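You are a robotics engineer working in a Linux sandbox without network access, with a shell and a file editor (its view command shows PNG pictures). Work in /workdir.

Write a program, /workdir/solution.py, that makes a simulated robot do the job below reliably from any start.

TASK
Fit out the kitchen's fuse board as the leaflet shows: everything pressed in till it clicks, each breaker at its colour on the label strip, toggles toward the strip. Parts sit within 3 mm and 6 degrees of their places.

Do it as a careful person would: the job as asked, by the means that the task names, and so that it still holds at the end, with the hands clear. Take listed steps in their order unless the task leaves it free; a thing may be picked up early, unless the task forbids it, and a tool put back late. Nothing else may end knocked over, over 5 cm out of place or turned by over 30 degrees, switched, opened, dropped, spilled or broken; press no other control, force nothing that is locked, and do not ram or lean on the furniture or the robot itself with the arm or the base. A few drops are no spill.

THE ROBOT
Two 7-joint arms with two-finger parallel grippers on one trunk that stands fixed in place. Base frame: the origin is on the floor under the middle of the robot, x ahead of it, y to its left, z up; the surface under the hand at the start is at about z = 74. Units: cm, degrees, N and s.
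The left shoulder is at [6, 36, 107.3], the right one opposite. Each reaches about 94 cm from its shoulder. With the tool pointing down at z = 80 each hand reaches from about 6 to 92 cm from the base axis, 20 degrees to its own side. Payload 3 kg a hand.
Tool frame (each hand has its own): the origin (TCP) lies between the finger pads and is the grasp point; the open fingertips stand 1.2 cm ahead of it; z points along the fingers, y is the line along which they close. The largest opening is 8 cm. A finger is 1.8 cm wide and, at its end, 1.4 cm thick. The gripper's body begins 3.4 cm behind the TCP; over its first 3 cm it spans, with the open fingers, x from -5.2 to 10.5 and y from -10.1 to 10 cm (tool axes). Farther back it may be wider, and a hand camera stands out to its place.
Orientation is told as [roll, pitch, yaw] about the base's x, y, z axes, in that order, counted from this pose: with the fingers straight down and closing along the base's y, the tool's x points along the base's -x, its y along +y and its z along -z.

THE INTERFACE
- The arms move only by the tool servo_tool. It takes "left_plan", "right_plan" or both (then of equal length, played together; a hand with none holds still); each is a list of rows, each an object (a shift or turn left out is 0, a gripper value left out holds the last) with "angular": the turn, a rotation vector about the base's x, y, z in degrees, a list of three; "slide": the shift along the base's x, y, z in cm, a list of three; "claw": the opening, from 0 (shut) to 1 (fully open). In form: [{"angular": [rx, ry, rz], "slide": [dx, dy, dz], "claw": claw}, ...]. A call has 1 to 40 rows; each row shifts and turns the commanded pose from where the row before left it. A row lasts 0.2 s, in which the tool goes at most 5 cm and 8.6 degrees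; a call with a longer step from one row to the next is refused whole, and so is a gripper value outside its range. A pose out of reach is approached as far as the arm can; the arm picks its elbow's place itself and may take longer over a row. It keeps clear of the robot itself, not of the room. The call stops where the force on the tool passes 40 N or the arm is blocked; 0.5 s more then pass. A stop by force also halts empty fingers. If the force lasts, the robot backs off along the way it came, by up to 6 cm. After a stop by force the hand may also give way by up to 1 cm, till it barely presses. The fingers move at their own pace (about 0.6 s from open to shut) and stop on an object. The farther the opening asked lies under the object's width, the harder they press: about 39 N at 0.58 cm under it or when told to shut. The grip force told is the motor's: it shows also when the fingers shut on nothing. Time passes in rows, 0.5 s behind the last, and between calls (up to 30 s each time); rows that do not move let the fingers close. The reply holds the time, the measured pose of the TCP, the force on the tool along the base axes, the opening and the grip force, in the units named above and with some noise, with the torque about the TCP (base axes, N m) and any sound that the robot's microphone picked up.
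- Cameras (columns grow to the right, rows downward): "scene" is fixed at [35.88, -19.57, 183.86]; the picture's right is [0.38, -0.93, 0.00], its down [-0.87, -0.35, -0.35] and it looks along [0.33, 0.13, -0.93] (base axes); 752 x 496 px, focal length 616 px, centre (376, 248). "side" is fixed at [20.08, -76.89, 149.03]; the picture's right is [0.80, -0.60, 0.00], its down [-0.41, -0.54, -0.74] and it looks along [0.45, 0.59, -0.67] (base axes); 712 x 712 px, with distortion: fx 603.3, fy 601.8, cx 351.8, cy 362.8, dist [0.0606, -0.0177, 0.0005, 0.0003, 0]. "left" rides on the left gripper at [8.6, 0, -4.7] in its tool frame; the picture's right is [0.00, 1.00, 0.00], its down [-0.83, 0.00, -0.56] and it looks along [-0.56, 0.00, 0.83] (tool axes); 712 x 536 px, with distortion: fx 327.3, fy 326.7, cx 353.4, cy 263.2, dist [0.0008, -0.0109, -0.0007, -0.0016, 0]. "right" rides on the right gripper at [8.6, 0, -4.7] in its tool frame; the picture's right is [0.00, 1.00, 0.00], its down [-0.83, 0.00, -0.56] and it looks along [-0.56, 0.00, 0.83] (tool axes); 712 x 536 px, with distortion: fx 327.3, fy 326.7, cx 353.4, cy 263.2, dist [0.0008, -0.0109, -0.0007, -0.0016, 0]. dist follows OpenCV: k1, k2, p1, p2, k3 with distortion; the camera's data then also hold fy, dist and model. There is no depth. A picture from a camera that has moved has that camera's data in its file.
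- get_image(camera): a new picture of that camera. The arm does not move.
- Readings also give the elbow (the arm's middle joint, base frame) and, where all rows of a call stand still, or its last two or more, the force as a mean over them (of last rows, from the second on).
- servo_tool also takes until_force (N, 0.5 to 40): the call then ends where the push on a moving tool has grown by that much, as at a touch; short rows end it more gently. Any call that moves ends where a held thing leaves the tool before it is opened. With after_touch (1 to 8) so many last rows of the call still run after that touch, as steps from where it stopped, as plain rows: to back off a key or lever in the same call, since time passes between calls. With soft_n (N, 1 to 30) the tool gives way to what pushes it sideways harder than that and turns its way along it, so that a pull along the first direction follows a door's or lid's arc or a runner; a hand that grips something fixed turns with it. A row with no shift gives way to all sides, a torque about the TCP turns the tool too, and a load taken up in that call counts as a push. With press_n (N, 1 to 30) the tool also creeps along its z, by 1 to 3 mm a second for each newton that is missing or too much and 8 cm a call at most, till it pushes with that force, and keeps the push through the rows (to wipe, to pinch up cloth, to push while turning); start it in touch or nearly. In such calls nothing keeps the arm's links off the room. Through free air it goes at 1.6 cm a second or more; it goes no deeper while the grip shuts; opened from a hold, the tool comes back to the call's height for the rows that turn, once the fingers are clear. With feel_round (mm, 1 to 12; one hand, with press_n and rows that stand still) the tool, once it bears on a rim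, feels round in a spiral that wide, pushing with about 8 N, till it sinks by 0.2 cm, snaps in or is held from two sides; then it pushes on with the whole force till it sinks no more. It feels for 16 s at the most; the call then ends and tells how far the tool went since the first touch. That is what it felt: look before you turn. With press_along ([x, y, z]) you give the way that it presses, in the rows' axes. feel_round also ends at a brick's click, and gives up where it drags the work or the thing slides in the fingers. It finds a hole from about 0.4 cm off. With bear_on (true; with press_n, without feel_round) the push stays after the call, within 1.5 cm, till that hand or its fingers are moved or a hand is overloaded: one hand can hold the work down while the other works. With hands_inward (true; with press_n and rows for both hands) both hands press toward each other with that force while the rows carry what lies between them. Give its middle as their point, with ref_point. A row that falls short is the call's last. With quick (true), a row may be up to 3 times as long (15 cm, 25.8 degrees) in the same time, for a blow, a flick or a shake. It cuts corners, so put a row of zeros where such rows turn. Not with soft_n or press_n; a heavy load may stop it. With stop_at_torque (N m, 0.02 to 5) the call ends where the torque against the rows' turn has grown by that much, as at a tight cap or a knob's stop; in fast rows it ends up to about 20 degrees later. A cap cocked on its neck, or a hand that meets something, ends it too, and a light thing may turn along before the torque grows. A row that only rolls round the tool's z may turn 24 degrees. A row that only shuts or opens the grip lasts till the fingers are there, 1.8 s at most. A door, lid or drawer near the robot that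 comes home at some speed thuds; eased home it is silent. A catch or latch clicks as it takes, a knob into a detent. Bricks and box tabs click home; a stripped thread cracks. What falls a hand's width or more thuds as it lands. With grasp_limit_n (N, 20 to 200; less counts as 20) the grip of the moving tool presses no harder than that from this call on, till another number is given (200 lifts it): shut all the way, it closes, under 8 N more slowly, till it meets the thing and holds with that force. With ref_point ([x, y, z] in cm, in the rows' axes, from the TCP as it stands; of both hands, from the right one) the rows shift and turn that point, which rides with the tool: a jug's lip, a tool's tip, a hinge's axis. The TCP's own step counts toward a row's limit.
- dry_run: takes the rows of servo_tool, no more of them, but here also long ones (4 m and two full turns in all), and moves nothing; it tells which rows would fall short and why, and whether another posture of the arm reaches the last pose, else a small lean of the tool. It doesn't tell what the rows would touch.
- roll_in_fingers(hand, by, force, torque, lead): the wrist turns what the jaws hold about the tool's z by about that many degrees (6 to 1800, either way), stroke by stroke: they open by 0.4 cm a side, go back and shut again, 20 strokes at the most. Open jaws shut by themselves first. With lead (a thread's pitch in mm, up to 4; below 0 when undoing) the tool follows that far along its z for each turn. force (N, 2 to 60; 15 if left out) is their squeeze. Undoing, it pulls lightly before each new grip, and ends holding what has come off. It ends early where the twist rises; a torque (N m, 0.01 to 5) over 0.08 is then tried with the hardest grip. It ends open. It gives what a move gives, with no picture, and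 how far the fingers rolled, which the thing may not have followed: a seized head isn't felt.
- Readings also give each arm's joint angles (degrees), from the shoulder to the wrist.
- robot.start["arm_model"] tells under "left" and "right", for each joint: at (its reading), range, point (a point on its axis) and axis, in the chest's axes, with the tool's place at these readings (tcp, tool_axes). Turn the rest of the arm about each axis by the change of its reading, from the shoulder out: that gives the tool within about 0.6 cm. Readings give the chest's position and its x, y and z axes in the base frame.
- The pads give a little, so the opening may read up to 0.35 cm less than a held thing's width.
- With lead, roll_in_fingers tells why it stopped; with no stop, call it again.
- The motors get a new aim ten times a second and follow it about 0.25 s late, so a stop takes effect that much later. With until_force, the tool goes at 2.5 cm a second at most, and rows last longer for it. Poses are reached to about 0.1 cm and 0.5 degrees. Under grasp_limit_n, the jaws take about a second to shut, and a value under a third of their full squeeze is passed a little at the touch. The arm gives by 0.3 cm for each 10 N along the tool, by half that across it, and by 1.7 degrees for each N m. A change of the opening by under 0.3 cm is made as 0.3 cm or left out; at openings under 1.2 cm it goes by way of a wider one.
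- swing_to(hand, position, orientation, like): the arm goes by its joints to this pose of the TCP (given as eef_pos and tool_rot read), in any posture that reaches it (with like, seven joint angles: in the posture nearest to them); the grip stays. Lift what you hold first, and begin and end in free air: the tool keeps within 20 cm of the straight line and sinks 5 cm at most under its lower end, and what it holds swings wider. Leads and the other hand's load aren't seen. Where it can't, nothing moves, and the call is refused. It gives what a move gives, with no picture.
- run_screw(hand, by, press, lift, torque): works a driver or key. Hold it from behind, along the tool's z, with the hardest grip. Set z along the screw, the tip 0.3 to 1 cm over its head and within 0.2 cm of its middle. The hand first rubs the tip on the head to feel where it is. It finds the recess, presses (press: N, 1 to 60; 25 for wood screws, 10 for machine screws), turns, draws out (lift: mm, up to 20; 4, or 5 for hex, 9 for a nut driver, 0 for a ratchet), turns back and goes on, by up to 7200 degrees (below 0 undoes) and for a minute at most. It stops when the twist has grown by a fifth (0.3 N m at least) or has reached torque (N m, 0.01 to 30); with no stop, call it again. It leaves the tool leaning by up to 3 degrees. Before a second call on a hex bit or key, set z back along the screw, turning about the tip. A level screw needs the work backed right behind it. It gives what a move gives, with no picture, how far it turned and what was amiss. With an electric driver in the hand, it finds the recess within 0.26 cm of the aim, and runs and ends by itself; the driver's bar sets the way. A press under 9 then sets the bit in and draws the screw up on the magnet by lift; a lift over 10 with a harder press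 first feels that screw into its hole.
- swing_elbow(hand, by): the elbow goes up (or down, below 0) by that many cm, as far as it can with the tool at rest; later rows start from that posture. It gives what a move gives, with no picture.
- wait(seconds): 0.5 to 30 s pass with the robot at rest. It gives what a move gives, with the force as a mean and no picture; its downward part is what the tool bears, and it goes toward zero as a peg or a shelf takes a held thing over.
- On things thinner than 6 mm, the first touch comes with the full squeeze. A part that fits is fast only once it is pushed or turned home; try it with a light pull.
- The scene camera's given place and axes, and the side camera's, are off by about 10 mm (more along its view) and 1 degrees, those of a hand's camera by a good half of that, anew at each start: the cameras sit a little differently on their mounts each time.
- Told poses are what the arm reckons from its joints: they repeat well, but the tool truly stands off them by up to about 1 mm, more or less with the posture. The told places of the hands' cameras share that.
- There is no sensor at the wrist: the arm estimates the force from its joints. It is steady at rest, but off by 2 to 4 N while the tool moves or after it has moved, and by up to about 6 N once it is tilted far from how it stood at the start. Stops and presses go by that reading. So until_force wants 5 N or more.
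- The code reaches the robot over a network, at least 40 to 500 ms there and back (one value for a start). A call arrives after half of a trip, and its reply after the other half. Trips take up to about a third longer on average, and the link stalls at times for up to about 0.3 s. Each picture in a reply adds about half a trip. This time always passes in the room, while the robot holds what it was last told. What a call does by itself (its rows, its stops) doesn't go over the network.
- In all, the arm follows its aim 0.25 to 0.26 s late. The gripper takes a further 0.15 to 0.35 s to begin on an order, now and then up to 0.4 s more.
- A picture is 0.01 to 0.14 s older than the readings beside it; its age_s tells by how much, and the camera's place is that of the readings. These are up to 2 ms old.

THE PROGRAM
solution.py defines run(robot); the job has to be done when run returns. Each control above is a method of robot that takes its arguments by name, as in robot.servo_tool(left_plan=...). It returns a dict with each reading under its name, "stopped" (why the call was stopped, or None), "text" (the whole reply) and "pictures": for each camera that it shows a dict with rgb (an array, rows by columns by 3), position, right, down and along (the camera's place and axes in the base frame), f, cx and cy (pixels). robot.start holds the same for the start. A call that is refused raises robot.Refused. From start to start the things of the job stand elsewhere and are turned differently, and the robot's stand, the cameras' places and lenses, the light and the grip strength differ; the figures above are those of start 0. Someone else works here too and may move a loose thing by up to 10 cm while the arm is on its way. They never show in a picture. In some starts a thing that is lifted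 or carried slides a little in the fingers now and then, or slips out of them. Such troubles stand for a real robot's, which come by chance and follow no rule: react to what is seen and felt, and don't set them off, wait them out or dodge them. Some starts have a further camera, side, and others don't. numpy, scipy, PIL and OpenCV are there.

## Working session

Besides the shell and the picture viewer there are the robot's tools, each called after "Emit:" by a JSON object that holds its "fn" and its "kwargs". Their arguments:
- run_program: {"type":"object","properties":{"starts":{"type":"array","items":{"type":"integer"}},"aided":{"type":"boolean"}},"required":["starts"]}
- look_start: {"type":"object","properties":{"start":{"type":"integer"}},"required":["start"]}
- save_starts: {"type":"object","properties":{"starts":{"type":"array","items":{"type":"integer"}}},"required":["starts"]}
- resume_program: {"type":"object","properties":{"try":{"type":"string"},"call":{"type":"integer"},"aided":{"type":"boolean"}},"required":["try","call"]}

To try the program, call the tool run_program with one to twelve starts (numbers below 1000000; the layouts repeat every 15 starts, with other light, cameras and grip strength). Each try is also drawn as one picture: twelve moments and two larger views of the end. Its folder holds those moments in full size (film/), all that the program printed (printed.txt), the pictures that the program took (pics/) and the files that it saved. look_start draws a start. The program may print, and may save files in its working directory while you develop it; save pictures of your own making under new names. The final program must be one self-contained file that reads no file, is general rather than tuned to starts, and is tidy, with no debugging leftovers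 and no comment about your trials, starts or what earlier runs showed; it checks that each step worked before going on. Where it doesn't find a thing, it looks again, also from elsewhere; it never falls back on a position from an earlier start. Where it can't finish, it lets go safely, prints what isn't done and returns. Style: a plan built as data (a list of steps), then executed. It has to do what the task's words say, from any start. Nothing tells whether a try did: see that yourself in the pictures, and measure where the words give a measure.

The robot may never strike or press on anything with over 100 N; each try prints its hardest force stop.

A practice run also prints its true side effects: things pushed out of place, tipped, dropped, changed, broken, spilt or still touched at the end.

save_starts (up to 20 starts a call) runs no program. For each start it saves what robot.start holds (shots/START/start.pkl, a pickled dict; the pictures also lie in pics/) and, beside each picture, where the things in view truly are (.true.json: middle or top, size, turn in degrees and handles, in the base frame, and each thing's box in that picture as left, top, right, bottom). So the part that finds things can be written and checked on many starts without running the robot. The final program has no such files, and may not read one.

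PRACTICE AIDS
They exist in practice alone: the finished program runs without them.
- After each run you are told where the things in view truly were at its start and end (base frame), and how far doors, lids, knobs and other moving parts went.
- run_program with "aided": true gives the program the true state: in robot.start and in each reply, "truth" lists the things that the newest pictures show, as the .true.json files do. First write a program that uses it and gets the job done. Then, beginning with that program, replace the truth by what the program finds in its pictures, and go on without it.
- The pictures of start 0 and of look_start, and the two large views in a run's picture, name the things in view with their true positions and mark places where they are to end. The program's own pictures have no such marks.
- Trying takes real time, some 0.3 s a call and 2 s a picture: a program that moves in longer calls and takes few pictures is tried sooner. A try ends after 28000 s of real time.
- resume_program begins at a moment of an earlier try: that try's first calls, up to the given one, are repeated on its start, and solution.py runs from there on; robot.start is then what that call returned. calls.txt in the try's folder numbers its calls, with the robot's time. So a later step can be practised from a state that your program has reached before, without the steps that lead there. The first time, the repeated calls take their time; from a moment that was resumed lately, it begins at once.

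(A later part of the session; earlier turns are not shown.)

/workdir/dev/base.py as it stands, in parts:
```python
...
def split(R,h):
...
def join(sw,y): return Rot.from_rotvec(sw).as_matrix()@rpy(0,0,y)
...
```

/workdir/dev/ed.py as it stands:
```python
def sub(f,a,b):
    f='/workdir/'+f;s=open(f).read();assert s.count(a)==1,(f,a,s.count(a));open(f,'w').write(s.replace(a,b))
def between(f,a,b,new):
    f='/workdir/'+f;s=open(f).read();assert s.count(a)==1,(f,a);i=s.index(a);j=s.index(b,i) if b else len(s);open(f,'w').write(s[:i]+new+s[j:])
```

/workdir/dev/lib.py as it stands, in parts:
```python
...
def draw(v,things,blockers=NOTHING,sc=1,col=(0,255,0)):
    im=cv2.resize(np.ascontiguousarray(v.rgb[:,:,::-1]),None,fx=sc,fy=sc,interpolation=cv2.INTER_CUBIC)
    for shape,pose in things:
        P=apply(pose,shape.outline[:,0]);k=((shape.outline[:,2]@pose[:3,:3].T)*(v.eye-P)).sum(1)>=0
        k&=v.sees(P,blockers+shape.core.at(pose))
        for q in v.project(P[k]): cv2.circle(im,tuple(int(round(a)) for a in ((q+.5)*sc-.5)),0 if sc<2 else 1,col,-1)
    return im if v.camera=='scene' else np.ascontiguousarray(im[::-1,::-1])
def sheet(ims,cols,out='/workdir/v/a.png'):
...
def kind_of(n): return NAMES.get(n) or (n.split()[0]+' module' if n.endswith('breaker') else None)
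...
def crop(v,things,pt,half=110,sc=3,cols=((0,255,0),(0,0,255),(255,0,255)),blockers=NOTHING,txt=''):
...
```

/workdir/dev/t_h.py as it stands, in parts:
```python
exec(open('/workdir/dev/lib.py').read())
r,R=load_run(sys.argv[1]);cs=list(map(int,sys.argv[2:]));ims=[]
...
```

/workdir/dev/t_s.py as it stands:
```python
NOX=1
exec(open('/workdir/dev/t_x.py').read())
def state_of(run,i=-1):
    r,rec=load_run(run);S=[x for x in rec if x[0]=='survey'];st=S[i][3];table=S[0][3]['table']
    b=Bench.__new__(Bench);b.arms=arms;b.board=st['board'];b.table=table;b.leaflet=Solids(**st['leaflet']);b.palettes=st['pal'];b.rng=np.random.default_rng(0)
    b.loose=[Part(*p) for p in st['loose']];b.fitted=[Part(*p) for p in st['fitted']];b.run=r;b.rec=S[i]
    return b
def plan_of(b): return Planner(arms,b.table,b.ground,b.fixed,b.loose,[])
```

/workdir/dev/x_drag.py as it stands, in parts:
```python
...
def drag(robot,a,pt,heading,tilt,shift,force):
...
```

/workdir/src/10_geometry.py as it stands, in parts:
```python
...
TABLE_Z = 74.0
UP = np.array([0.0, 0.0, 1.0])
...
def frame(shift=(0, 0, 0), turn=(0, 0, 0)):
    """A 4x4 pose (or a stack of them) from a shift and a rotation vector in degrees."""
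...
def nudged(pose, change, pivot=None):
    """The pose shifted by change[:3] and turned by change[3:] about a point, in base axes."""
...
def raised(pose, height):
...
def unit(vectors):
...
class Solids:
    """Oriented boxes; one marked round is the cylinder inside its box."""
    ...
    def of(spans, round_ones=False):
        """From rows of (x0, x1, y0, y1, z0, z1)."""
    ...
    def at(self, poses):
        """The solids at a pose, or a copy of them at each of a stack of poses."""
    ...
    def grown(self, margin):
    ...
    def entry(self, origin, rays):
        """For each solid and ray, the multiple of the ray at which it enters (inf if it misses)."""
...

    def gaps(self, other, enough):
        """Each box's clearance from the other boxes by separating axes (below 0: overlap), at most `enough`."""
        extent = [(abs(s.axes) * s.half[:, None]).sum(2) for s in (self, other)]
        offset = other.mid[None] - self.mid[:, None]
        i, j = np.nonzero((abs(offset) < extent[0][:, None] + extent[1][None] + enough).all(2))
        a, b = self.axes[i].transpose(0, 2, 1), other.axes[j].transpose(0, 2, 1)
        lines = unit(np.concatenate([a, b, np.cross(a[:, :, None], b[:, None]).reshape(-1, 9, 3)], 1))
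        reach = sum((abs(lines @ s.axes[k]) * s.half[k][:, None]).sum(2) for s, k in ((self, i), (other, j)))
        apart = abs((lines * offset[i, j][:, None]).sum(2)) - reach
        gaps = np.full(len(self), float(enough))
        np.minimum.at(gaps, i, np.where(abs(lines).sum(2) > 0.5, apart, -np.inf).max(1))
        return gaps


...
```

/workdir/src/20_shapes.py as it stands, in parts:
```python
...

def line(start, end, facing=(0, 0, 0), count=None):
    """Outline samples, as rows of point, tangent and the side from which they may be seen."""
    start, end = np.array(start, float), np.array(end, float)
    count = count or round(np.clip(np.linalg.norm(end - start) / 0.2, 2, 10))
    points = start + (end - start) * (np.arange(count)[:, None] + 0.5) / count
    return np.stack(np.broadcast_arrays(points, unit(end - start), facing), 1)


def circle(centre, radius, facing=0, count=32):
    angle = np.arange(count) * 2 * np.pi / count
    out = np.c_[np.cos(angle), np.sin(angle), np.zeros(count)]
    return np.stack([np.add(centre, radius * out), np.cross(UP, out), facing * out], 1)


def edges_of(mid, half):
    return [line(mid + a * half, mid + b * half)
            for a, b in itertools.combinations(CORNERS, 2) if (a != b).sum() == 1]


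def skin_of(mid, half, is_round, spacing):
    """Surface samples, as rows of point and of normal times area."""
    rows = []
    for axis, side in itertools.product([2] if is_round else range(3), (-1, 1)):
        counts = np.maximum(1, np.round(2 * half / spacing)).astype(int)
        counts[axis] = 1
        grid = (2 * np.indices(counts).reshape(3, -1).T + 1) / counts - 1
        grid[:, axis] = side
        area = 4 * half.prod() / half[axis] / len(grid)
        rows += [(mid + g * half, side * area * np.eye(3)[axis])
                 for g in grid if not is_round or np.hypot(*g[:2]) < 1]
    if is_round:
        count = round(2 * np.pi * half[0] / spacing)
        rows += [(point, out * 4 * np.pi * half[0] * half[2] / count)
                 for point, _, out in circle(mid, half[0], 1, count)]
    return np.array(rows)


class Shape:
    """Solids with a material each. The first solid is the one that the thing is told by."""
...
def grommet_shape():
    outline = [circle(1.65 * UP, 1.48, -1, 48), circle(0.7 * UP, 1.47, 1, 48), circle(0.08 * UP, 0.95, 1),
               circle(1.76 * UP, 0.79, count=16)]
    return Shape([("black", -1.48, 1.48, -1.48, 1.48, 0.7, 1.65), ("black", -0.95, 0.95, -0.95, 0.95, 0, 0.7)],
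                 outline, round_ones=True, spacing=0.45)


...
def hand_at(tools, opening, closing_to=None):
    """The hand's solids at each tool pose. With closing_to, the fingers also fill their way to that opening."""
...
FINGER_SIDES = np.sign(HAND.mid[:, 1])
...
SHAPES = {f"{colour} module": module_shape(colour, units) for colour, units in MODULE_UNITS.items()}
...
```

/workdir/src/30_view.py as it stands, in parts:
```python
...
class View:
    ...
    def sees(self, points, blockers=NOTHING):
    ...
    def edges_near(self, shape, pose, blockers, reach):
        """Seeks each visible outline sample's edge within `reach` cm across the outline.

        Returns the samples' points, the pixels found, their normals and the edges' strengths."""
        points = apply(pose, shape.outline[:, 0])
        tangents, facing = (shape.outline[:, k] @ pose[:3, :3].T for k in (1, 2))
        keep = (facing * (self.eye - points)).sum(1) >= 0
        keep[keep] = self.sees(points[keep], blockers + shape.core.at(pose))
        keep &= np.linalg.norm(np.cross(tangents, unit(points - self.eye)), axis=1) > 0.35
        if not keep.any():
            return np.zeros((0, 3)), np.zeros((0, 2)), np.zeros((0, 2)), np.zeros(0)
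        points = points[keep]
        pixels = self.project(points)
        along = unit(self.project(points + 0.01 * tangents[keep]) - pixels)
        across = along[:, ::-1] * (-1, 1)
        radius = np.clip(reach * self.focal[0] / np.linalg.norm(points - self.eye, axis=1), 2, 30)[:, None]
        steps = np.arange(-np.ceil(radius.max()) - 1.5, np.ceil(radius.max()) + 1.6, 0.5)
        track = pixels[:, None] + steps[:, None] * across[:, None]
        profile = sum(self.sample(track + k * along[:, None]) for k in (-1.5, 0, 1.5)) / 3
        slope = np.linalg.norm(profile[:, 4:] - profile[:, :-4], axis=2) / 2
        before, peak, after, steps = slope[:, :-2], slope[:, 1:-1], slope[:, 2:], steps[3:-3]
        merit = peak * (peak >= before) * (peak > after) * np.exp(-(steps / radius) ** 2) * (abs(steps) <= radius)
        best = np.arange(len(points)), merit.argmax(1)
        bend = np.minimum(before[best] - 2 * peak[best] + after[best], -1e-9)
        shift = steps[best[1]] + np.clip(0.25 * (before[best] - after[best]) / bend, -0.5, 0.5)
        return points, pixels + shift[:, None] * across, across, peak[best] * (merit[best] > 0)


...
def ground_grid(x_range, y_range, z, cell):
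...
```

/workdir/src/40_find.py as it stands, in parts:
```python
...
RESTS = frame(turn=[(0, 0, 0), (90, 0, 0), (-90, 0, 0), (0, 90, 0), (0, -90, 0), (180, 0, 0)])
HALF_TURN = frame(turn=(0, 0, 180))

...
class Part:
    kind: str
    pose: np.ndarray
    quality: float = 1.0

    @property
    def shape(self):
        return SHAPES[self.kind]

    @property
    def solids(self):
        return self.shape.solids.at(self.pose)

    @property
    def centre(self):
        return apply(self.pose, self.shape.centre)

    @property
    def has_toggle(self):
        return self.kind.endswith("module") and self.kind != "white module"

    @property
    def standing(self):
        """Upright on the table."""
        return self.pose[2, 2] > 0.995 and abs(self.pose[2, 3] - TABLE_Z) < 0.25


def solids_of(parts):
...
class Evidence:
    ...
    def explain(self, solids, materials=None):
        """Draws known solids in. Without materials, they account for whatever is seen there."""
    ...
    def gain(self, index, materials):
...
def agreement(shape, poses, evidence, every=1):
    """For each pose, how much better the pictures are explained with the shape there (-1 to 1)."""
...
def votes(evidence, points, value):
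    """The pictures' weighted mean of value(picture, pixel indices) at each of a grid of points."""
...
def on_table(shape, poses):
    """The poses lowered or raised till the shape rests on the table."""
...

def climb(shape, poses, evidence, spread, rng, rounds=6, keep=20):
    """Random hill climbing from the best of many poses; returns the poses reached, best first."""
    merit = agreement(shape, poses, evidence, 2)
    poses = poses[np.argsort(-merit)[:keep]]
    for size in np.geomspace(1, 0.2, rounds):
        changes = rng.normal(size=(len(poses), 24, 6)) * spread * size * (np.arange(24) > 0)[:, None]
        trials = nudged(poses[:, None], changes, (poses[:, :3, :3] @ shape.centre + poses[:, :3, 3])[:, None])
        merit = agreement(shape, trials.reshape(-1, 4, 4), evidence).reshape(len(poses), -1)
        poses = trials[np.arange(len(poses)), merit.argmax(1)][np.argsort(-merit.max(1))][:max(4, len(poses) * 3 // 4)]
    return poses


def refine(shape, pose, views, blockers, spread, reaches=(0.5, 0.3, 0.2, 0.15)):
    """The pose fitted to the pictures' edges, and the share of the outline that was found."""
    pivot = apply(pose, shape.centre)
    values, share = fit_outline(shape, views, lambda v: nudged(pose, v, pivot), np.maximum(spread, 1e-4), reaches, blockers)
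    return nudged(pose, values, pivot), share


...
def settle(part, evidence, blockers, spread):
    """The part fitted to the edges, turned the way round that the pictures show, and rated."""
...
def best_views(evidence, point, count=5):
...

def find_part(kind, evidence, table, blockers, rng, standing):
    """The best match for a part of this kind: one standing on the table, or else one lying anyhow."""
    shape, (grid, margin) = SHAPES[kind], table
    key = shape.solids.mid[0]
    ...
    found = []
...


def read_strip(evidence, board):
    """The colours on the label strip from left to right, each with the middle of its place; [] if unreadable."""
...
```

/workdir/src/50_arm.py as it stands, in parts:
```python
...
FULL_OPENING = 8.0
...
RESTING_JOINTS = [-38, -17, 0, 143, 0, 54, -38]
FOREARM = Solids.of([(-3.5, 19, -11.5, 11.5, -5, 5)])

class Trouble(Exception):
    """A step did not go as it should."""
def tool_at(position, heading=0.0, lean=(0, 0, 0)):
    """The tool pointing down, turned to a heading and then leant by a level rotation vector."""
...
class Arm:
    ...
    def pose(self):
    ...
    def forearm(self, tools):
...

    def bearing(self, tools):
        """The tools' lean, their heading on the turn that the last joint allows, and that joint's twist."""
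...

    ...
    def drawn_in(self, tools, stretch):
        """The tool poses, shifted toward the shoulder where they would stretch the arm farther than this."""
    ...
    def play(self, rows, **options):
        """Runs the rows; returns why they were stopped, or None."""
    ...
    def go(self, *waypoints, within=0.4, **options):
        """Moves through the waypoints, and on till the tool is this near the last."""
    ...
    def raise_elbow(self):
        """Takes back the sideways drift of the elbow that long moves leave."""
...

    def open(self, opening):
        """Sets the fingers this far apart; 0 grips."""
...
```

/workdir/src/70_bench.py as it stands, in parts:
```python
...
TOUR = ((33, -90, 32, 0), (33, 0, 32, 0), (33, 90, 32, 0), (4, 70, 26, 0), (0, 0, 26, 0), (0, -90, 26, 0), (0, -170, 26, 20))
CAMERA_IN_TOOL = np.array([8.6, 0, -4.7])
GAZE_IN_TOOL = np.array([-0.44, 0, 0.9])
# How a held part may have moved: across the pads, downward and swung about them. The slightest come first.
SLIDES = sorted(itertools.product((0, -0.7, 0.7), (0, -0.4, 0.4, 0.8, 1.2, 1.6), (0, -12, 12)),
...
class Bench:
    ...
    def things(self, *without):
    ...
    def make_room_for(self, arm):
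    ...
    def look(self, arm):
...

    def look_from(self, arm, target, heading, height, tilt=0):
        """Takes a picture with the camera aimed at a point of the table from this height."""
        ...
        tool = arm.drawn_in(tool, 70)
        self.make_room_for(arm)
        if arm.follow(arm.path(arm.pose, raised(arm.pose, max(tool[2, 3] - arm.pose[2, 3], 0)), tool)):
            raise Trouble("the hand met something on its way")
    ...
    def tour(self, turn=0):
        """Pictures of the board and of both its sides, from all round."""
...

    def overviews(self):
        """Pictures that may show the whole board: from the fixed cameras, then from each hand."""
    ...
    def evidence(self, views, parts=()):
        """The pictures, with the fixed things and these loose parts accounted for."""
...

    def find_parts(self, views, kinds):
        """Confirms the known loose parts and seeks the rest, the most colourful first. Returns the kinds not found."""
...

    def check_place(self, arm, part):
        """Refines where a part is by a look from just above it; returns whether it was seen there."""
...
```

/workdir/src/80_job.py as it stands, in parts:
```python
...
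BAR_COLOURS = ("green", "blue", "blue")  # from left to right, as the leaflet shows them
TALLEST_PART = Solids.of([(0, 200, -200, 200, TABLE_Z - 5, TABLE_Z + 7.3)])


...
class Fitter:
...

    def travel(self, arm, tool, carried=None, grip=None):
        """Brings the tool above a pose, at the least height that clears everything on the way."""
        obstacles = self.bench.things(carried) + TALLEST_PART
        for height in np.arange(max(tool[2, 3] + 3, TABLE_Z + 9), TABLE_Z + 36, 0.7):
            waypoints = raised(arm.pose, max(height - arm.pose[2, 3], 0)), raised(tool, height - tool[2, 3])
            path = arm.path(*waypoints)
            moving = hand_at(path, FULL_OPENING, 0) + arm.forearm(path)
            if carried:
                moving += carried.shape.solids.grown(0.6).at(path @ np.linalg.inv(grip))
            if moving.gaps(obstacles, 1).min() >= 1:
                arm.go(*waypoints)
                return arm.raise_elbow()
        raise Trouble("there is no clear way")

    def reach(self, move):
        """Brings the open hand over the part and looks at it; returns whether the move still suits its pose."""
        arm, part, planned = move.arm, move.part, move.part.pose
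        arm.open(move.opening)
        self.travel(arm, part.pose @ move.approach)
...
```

```bash
cd /workdir && python3 - <<'E'
import glob,re
for f in sorted(glob.glob('runs/020*/log.txt')):
    L=[l for l in open(f)];n=0;out=[]
    for i,l in enumerate(L):
        if l.startswith('MOVE'): n=0;k=l.split(':')[1].split('[')[0].strip()
        if l.startswith('  hold'):
            n+=1;v=[float(x) for x in re.findall(r'-?\d+\.\d*',l)]
            if max(map(abs,v[:3]))>.22 or max(map(abs,v[3:6]))>4 or v[6]<.7: out.append('%s#%d %s'%(k,n,l[7:].strip()))
        if 'left the fingers' in l and l.startswith('  !'):
            cs=[x for x in L[i-4:i] if x.startswith('    c')][-2:]
            out.append('DROP %s: '%k+' => '.join(re.sub(r'\] \[.*?\] F.*? t [\d.]+','] ',c).strip()[:85] for c in cs))
    print(f[9:16]);[print('   ',o) for o in out]
E
```

```text
start17
    right grommet#2 [-0.3  -0.01  0.04]/[ 0.1  2.4 -0. ] share 0.85 of 54
    right grommet#3 [ 0.61 -0.02 -0.13]/[-0.  -8.9 -0. ] share 0.87 of 54
    right green bar#1 [-0.02  0.78  0.15]/[ 1.2 -0.1  0.3] share 0.85 of 54
    left blue bar#1 [ 0.02 -0.4  -0.04]/[-0.1 -0.2  0.9] share 0.99 of 11
    left blue bar#1 [ 0.06  0.28 -0.58]/[12.2 -0.3 -0.2] share 0.93 of 17
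    DROP right blue bar: c243 r n3  [59.24, -8.71, 75.5] => c244 r n12  [60.65, -10.07, 85.13]  ['stopped in row 4 (right hand): the held thing l
start44
start45
    right white module#1 [-0.02  0.24  0.04]/[ 2.6 -0.  -0.1] share 0.86 of 54
start56
    right grommet#2 [-0.53  0.    0.22]/[-0.1  0.3 -0. ] share 0.87 of 54
    right grommet#3 [ 0.58 -0.   -0.24]/[-0.  -1.3 -0. ] share 0.89 of 9
    right blue bar#1 [0.   0.04 0.03]/[-0.1 -4.2  0.4] share 0.79 of 54
    right blue bar#2 [-0.1  -0.01 -0.15]/[ 0.1 14.2 -0. ] share 0.86 of 54
    DROP right purple module: c498 r n3  [62.5, -47.96, 79.97]  ['stops so far: 1, the hardest at 40 N'] => c499 r n12  [62.51, -48.01, 90.66]  ['stops so far: 1, the hardest at 40 N', 'stopped
    DROP right white module: c645 r n3  [62.34, 14.9, 79.98]  ['stops so far: 1, the hardest at 40 N'] => c646 r n19  [62.28, 14.86, 90.57]  ['stops so far: 1, the hardest at 40 N', 'stopped 
start59
    right grommet#2 [-0.6  -0.03  0.23]/[-0.1 -0.2  0.1] share 0.84 of 54
    right grommet#3 [ 0.6  -0.02 -0.24]/[ 0.1 -0.2  0. ] share 0.91 of 9
    DROP right black module: c378 r n3  [71.35, -42.17, 80.05] => c379 r n5  [71.26, -42.11, 89.28]  ['stopped in row 4 (right hand): the held thing le
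start61
start63
    DROP right black module: c239 r n3  [61.5, 5.55, 80.04] => c240 r n10  [61.49, 5.52, 89.82]  ['stopped in row 4 (right hand): the held thing lef
start64
    DROP right grommet: c48 r n3  [72.88, -61.88, 76.28] => c49 r n20  [79.99, -24.35, 85.75]  ['stopped in row 15 (right hand): the held thing l
    right grommet#1 [ 0.29  0.04 -0.11]/[ 0.2 -4.1  0.1] share 0.83 of 54
start65
start66
    right green bar#1 [ 0.03 -0.25 -0.  ]/[ 0.8 -0.3 -0.1] share 0.97 of 1
    DROP left red module: c262 l n3  [78.6, 2.63, 79.98] => c263 l n7  [77.14, 1.05, 88.85]  ['stopped in row 4 (left hand): the held thing left 
    DROP right green module: c415 r n3  [66.41, -41.18, 80.05] => c416 r n13  [66.33, -41.19, 89.16]  ['stopped in row 4 (right hand): the held thing l
    DROP left white module: c634 l n2  [62.31, 14.71, 89.31] => c635 l n19 until=6  [62.33, 14.71, 87.26]  ['stopped in row 5 (left hand): the held t
start67
    right grommet#2 [-0.32  0.02  0.14]/[ 0.2 -2.4  0. ] share 0.83 of 54
    DROP right blue bar: c206 r n3  [59.52, -9.04, 75.54] => c207 r n10  [61.31, -9.74, 85.03]  ['stopped in row 4 (right hand): the held thing le
    DROP right black module: c336 r n3  [59.77, 5.98, 79.95] => c337 r n11  [61.84, 3.42, 91.12]  ['stopped in row 6 (right hand): the held thing lef
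    right green module#1 [-0.03 -0.1  -0.63]/[-1.7  0.1 -0.1] share 0.79 of 54
start68
    right purple module#1 [-0.04 -0.08 -0.66]/[-1.6  0.1  0.1] share 0.83 of 54
    right purple module#1 [-0.02 -0.1  -0.28]/[-1.   0.  -0.1] share 0.86 of 54
    right white module#2 [-0.1   0.23  0.05]/[1.4 0.6 0.1] share 0.81 of 54
```

```bash
cd /workdir && cp -r src src_020 && python3 - <<'E'
exec(open('dev/ed.py').read())
f='src/10_geometry.py'
sub(f,'''        extent = [(abs(s.axes)''','''        if len(self) > 2000:
            return np.concatenate([self[first:first + 2000].gaps(other, enough) for first in range(0, len(self), 2000)])
        extent = [(abs(s.axes)''')
sub(f,'''    def gaps(self, other, enough):''','''    def heights(self, grid):
        """The height of the solids' top, or else of the table, over each point of a small grid on the table."""
        sky = grid.mean((0, 1)) + 1e4 * UP
        return sky[2] - 1e4 * self.entry(sky, grid.reshape(-1, 3) - sky).min(0, initial=1).reshape(grid.shape[:2])

    def gaps(self, other, enough):''')
f='src/20_shapes.py'
between(f,'def line(start','def edges_of','''def line(start, end, facing=(0, 0, 0), count=None):
    """Outline samples, as rows of point, tangent and two directions that the eye must lie toward."""
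    start, end = np.array(start, float), np.array(end, float)
    count = count or round(np.clip(np.linalg.norm(end - start) / 0.2, 2, 10))
    points = start + (end - start) * (np.arange(count)[:, None] + 0.5) / count
    return np.stack(np.broadcast_arrays(points, unit(end - start), facing, facing), 1)


def circle(centre, radius, outward=0, upward=0, count=32):
    angle = np.arange(count) * 2 * np.pi / count
    out = np.c_[np.cos(angle), np.sin(angle), np.zeros(count)]
    return np.stack(np.broadcast_arrays(np.add(centre, radius * out), np.cross(UP, out), outward * out, upward * UP), 1)


''')
sub(f,'for point, _, out in circle(mid, half[0], 1, count)]','for point, _, out, _ in circle(mid, half[0], 1, count=count)]')
between(f,'    outline = [circle(1.65','    return Shape([("black", -1.48','''    outline = [circle(1.65 * UP, 1.48, -side, side, 48) for side in (1, -1)]
    outline += [circle(0.7 * UP, 1.47, side, side, 48) for side in (1, -1)]
    outline += [circle(0.08 * UP, 0.95, 1), circle(0.08 * UP, 0.95, -1, -1), circle(1.76 * UP, 0.79, count=16)]
''')
f='src/30_view.py'
sub(f,'''        tangents, facing = (shape.outline[:, k] @ pose[:3, :3].T for k in (1, 2))
        keep = (facing * (self.eye - points)).sum(1) >= 0
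''','''        tangents, facings = shape.outline[:, 1] @ pose[:3, :3].T, shape.outline[:, 2:] @ pose[:3, :3].T
        keep = ((facings * (self.eye - points)[:, None]).sum(2) >= 0).all(1)
''')
s=open('dev/lib.py').read().replace("k=((shape.outline[:,2]@pose[:3,:3].T)*(v.eye-P)).sum(1)>=0","k=(((shape.outline[:,2:]@pose[:3,:3].T)*(v.eye-P)[:,None]).sum(2)>=0).all(1)");open('dev/lib.py','w').write(s)
E
cat dev/t_h.py | head -30; grep -n 'circle(' src/*.py
```

```text
exec(open('/workdir/dev/lib.py').read())
r,R=load_run(sys.argv[1]);cs=list(map(int,sys.argv[2:]));ims=[]
for x in R:
    if x[0]=='hold' and x[1]['call'] in cs:
        v=rv(r,x[1]);sh=SHAPES[x[2]];P0=x[3]@np.linalg.inv(x[4]);P1=P0 if x[5] is None else x[3]@np.linalg.inv(x[5])
        ims.append(crop(v,[(sh,P0),(sh,P1)],apply(P1,sh.centre),half=150,sc=2))
        tt=[t for t in v.truth if kind_of(t['name'])==x[2]];mid=lambda P:apply(P,(0,0,1.25))
        t=min(tt,key=lambda t:np.linalg.norm(t['centre']-mid(P1)));print(v.call,t['centre'],t['tilt'],mid(P0),mid(P1))
sheet(ims,2)
src/20_shapes.py:18:def circle(centre, radius, outward=0, upward=0, count=32):
src/20_shapes.py:43:                 for point, _, out, _ in circle(mid, half[0], 1, count=count)]
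src/20_shapes.py:78:    screws = [circle((0, 0.9 * i, 2.72), 0.24, count=8) for i in range(-3, 4)]
src/20_shapes.py:84:    outline = [circle(1.65 * UP, 1.48, -side, side, 48) for side in (1, -1)]
src/20_shapes.py:85:    outline += [circle(0.7 * UP, 1.47, side, side, 48) for side in (1, -1)]
src/20_shapes.py:86:    outline += [circle(0.08 * UP, 0.95, 1), circle(0.08 * UP, 0.95, -1, -1), circle(1.76 * UP, 0.79, count=16)]
src/20_shapes.py:108:        outline.append(circle((HOLE_X, y, FLOOR), 1.0, 1))
```

```bash
cd /workdir && python3 - <<'E'
exec(open('dev/ed.py').read())
f='src/10_geometry.py'
between(f,'    def heights(self, grid):','    def gaps(self','')
f='src/40_find.py'
between(f,'RESTS = ','HALF_TURN','''# The turns from upright at which each sort of part can lie on a level surface.
RESTS = {"grommet": [(0, turn, 0) for turn in (0, 53, 90, 180)],
         "bar": [(0, turn, 0) for turn in (0, 90, -90, 180)],
         "module": [(0, 0, 0), (90, 0, 0), (-90, 0, 0), (0, 90, 0), (0, -90, 0), (0, 180, 0)]}
''')
sub(f,'''    @property
    def solids(self):
        return self.shape.solids.at(self.pose)
''','''    @property
    def sort(self):
        return self.kind.split()[-1]

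    @property
    def solids(self):
        return self.shape.solids.at(self.pose)
''')
sub(f,'return self.kind.endswith("module") and self.kind != "white module"','return self.sort == "module" and self.kind != "white module"')
between(f,'def climb(','def refine(','''class Relief:
    """The height of whatever a part could lie on, over a grid on the table."""

    def __init__(self, grid, solids):
        self.corner, self.cell = grid[0, 0, :2], 0.25
        fine = ground_grid(*zip(self.corner, grid[-1, -1, :2]), TABLE_Z, self.cell)
        sky, depth = fine.mean((0, 1)) + 1e4 * UP, 1.0
        for i in range(len(solids)):
            depth = np.minimum(depth, solids[[i]].entry(sky, fine.reshape(-1, 3) - sky))
        self.heights = sky[2] - 1e4 * depth.reshape(fine.shape[:2])

    def under(self, points):
        cells = np.clip((points[..., :2] - self.corner) / self.cell + 0.5, 0, np.array(self.heights.shape) - 1).astype(int)
        return self.heights[cells[..., 0], cells[..., 1]]

    def lay(self, shape, poses):
        """The poses lowered or raised till the shape touches what is under it."""
        points = np.r_[shape.skin[::2, 0], shape.outline[::2, 0]] @ poses[:, :3, :3].transpose(0, 2, 1) + poses[:, None, :3, 3]
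        return raised(poses, (self.under(points) - points[..., 2]).max(1, keepdims=True))


def climb(shape, poses, evidence, spread, rng, rounds=6, keep=20, relief=None):
    """Random hill climbing from the best of many poses; returns the poses reached, best first."""
    poses = poses[np.argsort(-agreement(shape, poses, evidence, 2))[:keep]]
    for size in np.geomspace(1, 0.2, rounds):
        changes = rng.normal(size=(len(poses), 24, 6)) * spread * size * (np.arange(24) > 0)[:, None]
        trials = nudged(poses[:, None], changes, (poses[:, :3, :3] @ shape.centre + poses[:, :3, 3])[:, None]).reshape(-1, 4, 4)
        trials = relief.lay(shape, trials) if relief else trials
        merit = agreement(shape, trials, evidence).reshape(len(poses), -1)
        poses = trials[24 * np.arange(len(poses)) + merit.argmax(1)][np.argsort(-merit.max(1))][:max(4, len(poses) * 3 // 4)]
    return poses


''')
between(f,'def find_part(','def read_strip','''def likely_places(kind, evidence, points, allowed, count):
    """The points, out of layers of a grid, where a kind's own colour stands out most and is not yet explained."""
    heat = votes(evidence, points, lambda seen, index: seen.gain(index, SHAPES[kind].materials[0]))
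    heat = (ndimage.gaussian_filter(heat, (0, 1, 1)) - ndimage.gaussian_filter(heat.clip(0), (0, 8, 8))) * allowed
    places = []
    while len(places) < count and heat.max() > 0.05:
        places.append(points.reshape(-1, 3)[heat.argmax()])
        heat[np.linalg.norm(points - places[-1], axis=-1) < 4] = 0
    return places


def poses_near(shape, place, rest, rng, lean=0):
    """Random poses of a shape, lying at or near a rest, with its first solid near a place."""
    poses = frame(turn=rng.normal(size=(800, 3)) * lean) @ frame(turn=rng.uniform(-180, 180, (800, 1)) * UP) @ frame(turn=rest)
    poses[:, :3, 3] = place + rng.normal(size=(800, 3)) * 0.7 - poses[:, :3, :3] @ shape.solids.mid[0]
    return poses


def fit_standing(kind, place, evidence, blockers, rng):
    """The best match near a place for a part that stands on the table."""
    shape, near, spread = SHAPES[kind], best_views(evidence, place), np.array((0.6, 0.6, 0, 0, 0, 10))
    poses = climb(shape, on_table(shape, poses_near(shape, place, (0, 0, 0), rng)), near, spread, rng, 5, 8)
    return settle(Part(kind, poses[0]), near, blockers, spread / 2)


def fit_anyhow(kind, place, evidence, blockers, rng, relief):
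    """The best match near a place for a part that may have fallen over, or else may lean on something."""
    shape, near, fits = SHAPES[kind], best_views(evidence, place), []
    for rest, leaning in itertools.product(RESTS[kind.split()[-1]], (False, True)):
        spread = np.array((0.6, 0.6, 0.3 * leaning, 10 * leaning, 10 * leaning, 10))
        poses = relief.lay(shape, poses_near(shape, place, rest, rng, 25 * leaning))
        part = settle(Part(kind, climb(shape, poses, near, spread, rng, 6 + 3 * leaning, 8, relief)[0]), near, blockers, spread / 2)
        fits.append((part.quality * (1 - 0.15 * leaning), part))
    return max(fits, key=lambda fit: fit[0])[1]


''')

f='src/50_arm.py'
sub(f,'''    def bearing(self, tools):''','''    def solids(self, tools, opening, closing_to):
        """The hand at each of a row of tool poses, with some room round its body, and then the forearms."""
        hands = hand_at(tools, opening, closing_to)
        return hands.grown(np.tile(0.2 * (FINGER_SIDES == 0), len(tools))[:, None]) + self.forearm(tools)

    def aimed_at(self, target, heading, height, tilt=0):
        """The tool's pose, as far as it is in reach, that aims the camera at a point from this much higher."""
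        tool = tool_at((0, 0, 0), heading) @ frame(turn=(0, tilt, 0))
        gaze = tool[:3, :3] @ GAZE_IN_TOOL
        tool[:3, 3] = target + gaze * height / gaze[2] - tool[:3, :3] @ CAMERA_IN_TOOL
        return self.drawn_in(tool, 70)

    def bearing(self, tools):''')
sub(f,'''FOREARM = Solids''','''CAMERA_IN_TOOL = np.array([8.6, 0, -4.7])
GAZE_IN_TOOL = np.array([-0.44, 0, 0.9])
FOREARM = Solids''')
sub(f,'''    def open(self, opening):''','''    def drag(self, shift):
        """Bears lightly on what is under the fingertips and draws it along."""
        count = int(np.linalg.norm(shift) / 0.3) + 1
        self.play([{}] * 3 + [{"slide": (shift / count).tolist()}] * count + [{}], press_n=8, press_along=[0, 0, -1])

    def open(self, opening):''')

f='src/70_bench.py'
between(f,'CAMERA_IN_TOOL =','# How a held','TALLEST_PART = Solids.of([(0, 200, -200, 200, TABLE_Z - 5, TABLE_Z + 7.3)])\n')
between(f,'    def look_from(','        self.make_room_for(arm)\n        if arm.follow','''    def travel(self, arm, tool, carried=None, grip=None):
        """Brings the tool above a pose, at the least height that clears everything on the way."""
        obstacles = self.things(carried) + TALLEST_PART
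        for height in np.arange(max(tool[2, 3] + 3, TABLE_Z + 9), TABLE_Z + 36, 0.7):
            waypoints = raised(arm.pose, max(height - arm.pose[2, 3], 0)), raised(tool, height - tool[2, 3])
            path = arm.path(*waypoints)
            moving = hand_at(path, FULL_OPENING, 0) + arm.forearm(path)
            if carried:
                moving += carried.shape.solids.grown(0.6).at(path @ np.linalg.inv(grip))
            if moving.gaps(obstacles, 1).min() >= 1:
                arm.go(*waypoints)
                return arm.raise_elbow()
        raise Trouble("there is no clear way")

    def look_from(self, arm, target, heading, height, tilt=0):
        """Takes a picture from high up, with the camera aimed at a point of the table."""
        tool = arm.aimed_at((*target[:2], TABLE_Z + 1), heading, height, tilt)
''')
sub(f,'''    def overviews(self):''','''    def close_ups(self, point):
        """Pictures of a point from near by, from as many sides as the nearer arm can get to."""
        arm, views = min(self.arms, key=lambda arm: np.linalg.norm(point - arm.shoulder)), []
        azimuth = np.degrees(np.arctan2(*(point - arm.shoulder)[1::-1]))
        self.make_room_for(arm)
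        for turn in (180, 90, 0, -90):
            with suppress(Trouble):
                self.travel(arm, raised(arm.aimed_at(point, azimuth - arm.outward * turn, 13), -3))
                views.append(self.look(arm))
        return views

    def overviews(self):''')
between(f,'    def find_parts(self','    def check_place','''    def find_standing(self, kind, evidence):
        """The best match for a part that stands on the table."""
        (grid, margin), blockers = self.table, self.things().grown(0.1)
        places = likely_places(kind, evidence, grid[None] + SHAPES[kind].solids.mid[0, 2] * UP, margin > 0, 3)
        return max((fit_standing(kind, place, evidence, blockers, self.rng) for place in places),
                   key=lambda part: part.quality, default=None)

    def find_anyhow(self, kind, evidence):
        """Seeks a part that may lie anyhow, and looks closely at the likeliest places till it is found."""
        (grid, margin), blockers = self.table, self.things().grown(0.1)
        relief = Relief(grid, self.ground + self.things())
        points = grid + (relief.under(grid) - TABLE_Z + np.arange(0.8, 6, 1.2)[:, None, None])[..., None] * UP
        reach = np.min([np.linalg.norm((grid - arm.shoulder)[..., :2], axis=-1) for arm in self.arms], 0)
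        guesses = [fit_anyhow(kind, place, evidence, blockers, self.rng, relief)
                   for place in likely_places(kind, evidence, points, (margin > 0) & (reach < 94), 4)]
        for guess in sorted(guesses, key=lambda part: -part.quality):
            close = self.evidence(self.close_ups(guess.centre), self.loose)
            part = fit_anyhow(kind, guess.solids.mid[0], close + evidence, blockers, self.rng, relief)
            if part.quality > 0.25:
                return part
        return None

    def find_parts(self, views, kinds, untouched):
        """Confirms the standing parts and seeks the rest, the most colourful first. Returns the kinds not found."""
        evidence, known, self.loose = self.evidence(views), self.loose, []
        missing = sorted(kinds, key=lambda kind: (kind == "white module", kind in ("black module", "grommet")))

        def accept(part, enough):
            if part and part.quality > enough and part.kind in missing:
                missing.remove(part.kind)
                self.loose.append(part)
                for seen in evidence:
                    seen.explain(part.solids, part.shape.materials)

        for part in known:
            if part.standing:
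                blockers = (self.fixed + solids_of(other for other in known if other is not part)).grown(0.1)
                accept(settle(part, best_views(evidence, part.centre), blockers, (0.3, 0.3, 0, 0, 0, 5)), 0.35)
        for kind in list(missing) if untouched else []:
            accept(self.find_standing(kind, evidence), 0.35)
        for kind in list(missing):
            accept(self.find_anyhow(kind, evidence), 0)
        return missing

    def survey(self, kinds, first_views=None):
        """Finds the loose parts, looking again from other sides for any that is missing."""
        views = first_views or self.tour()
        if self.find_parts(views, kinds, untouched=bool(first_views)):
            self.find_parts(views + self.tour(turn=-30), kinds, untouched=False)

''')
E
cat > dev/t_fall.py <<'E'
exec(open('/workdir/dev/t_s.py').read())
# re-finds the fallen parts of recorded surveys from the tour pictures alone
ims=[]
for a in sys.argv[1:]:
    run,i=a.split(':');b=state_of(run,int(i));V=[rv(b.run,d) for d in b.rec[1]][:14]
    for p in [p for p in b.loose if not p.standing]:
        b.loose.remove(p);b.close_ups=lambda pt:[];t=time.time();q=b.find_anyhow(p.kind,b.evidence(V,b.loose))
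        if q is None: print(a,p.kind,'none');continue
        T=[t for v in V for t in v.truth if kind_of(t['name'])==p.kind];t_=min(T,key=lambda t:np.linalg.norm(t['centre']-q.centre)) if T else {}
        print(a,p.kind,q.centre.round(1),q.pose[2,:3].round(2),'q%.2f t%.0f'%(q.quality,time.time()-t),'was',p.pose[2,:3].round(2),t_.get('centre'),t_.get('tilt'),flush=True);b.loose.append(q)
        W=sorted((v for v in V if v.sees(q.centre[None])[0]),key=lambda v:np.linalg.norm(v.eye-q.centre))[:2]
        ims+=[crop(v,[(q.shape,q.pose)],q.centre,half=64 if q.sort!='grommet' else 32,sc=2 if q.sort!='grommet' else 4) for v in W]
sheet(ims,6)
E
for s in 56 59 63 64 66 67; do echo $s $(grep 'parts t' runs/020_start$s/log.txt | awk '{print (index($0," up[")? NR-1 : "")}'); done
```

```text
56 3 4 5 6 7 8
59 4 5 6 7
63
64 1 2 3 4 6 7
66 2
67 3 4
```

```bash
cd /workdir && export OMP_NUM_THREADS=1; timeout 560 python3 dev/t_fall.py 020_start56:3 020_start56:5 020_start59:4 020_start59:5 020_start64:1 020_start64:3 020_start66:2 020_start67:3 020_start67:4
```

```text
020_start56:3 white module [67.2 16.3 74.8] [-0. -1.  0.] q0.63 t16 was [0.24 0.72 0.65] [67.2, 16.4, 74.9] 90
020_start56:5 white module [67.1 16.2 74.8] [-0. -1.  0.] q0.60 t16 was [0.17 0.76 0.63] [67.2, 16.4, 74.9] 90
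020_start59:4 black module [ 67.  -44.7  75.8] [-0.  1.  0.] q0.47 t20 was [-0.01  1.    0.01] [67.0, -44.7, 75.8] 90
020_start59:5 black module [ 67.  -44.7  75.8] [-0.  1.  0.] q0.52 t19 was [-0.04  0.53 -0.85] [67.0, -44.7, 75.8] 90
020_start64:1 grommet [ 76.2 -32.1  76.4] [ 0.07  0.03 -1.  ] q0.83 t6 was [-0.58  0.19  0.79] [76.2, -32.1, 76.3] 180
020_start64:3 grommet [ 76.2 -32.   76.5] [-0.  0. -1.] q0.76 t6 was [ 0.64 -0.63  0.45] [76.2, -32.1, 76.3] 180
020_start66:2 green module [ 67.5 -45.2  74.8] [-0.  1.  0.] q0.65 t14 was [0.   1.   0.01] [77.1, 18.9, 77.6] 0
020_start67:3 black module [59.3  0.3 75.8] [-0.  1. -0.] q0.56 t19 was [-0.  1. -0.] [59.4, 0.3, 75.8] 90
020_start67:4 black module [62.6  9.  75.8] [-0.  1.  0.] q0.44 t17 was [0.   1.   0.01] [62.5, 9.1, 75.8] 90
```

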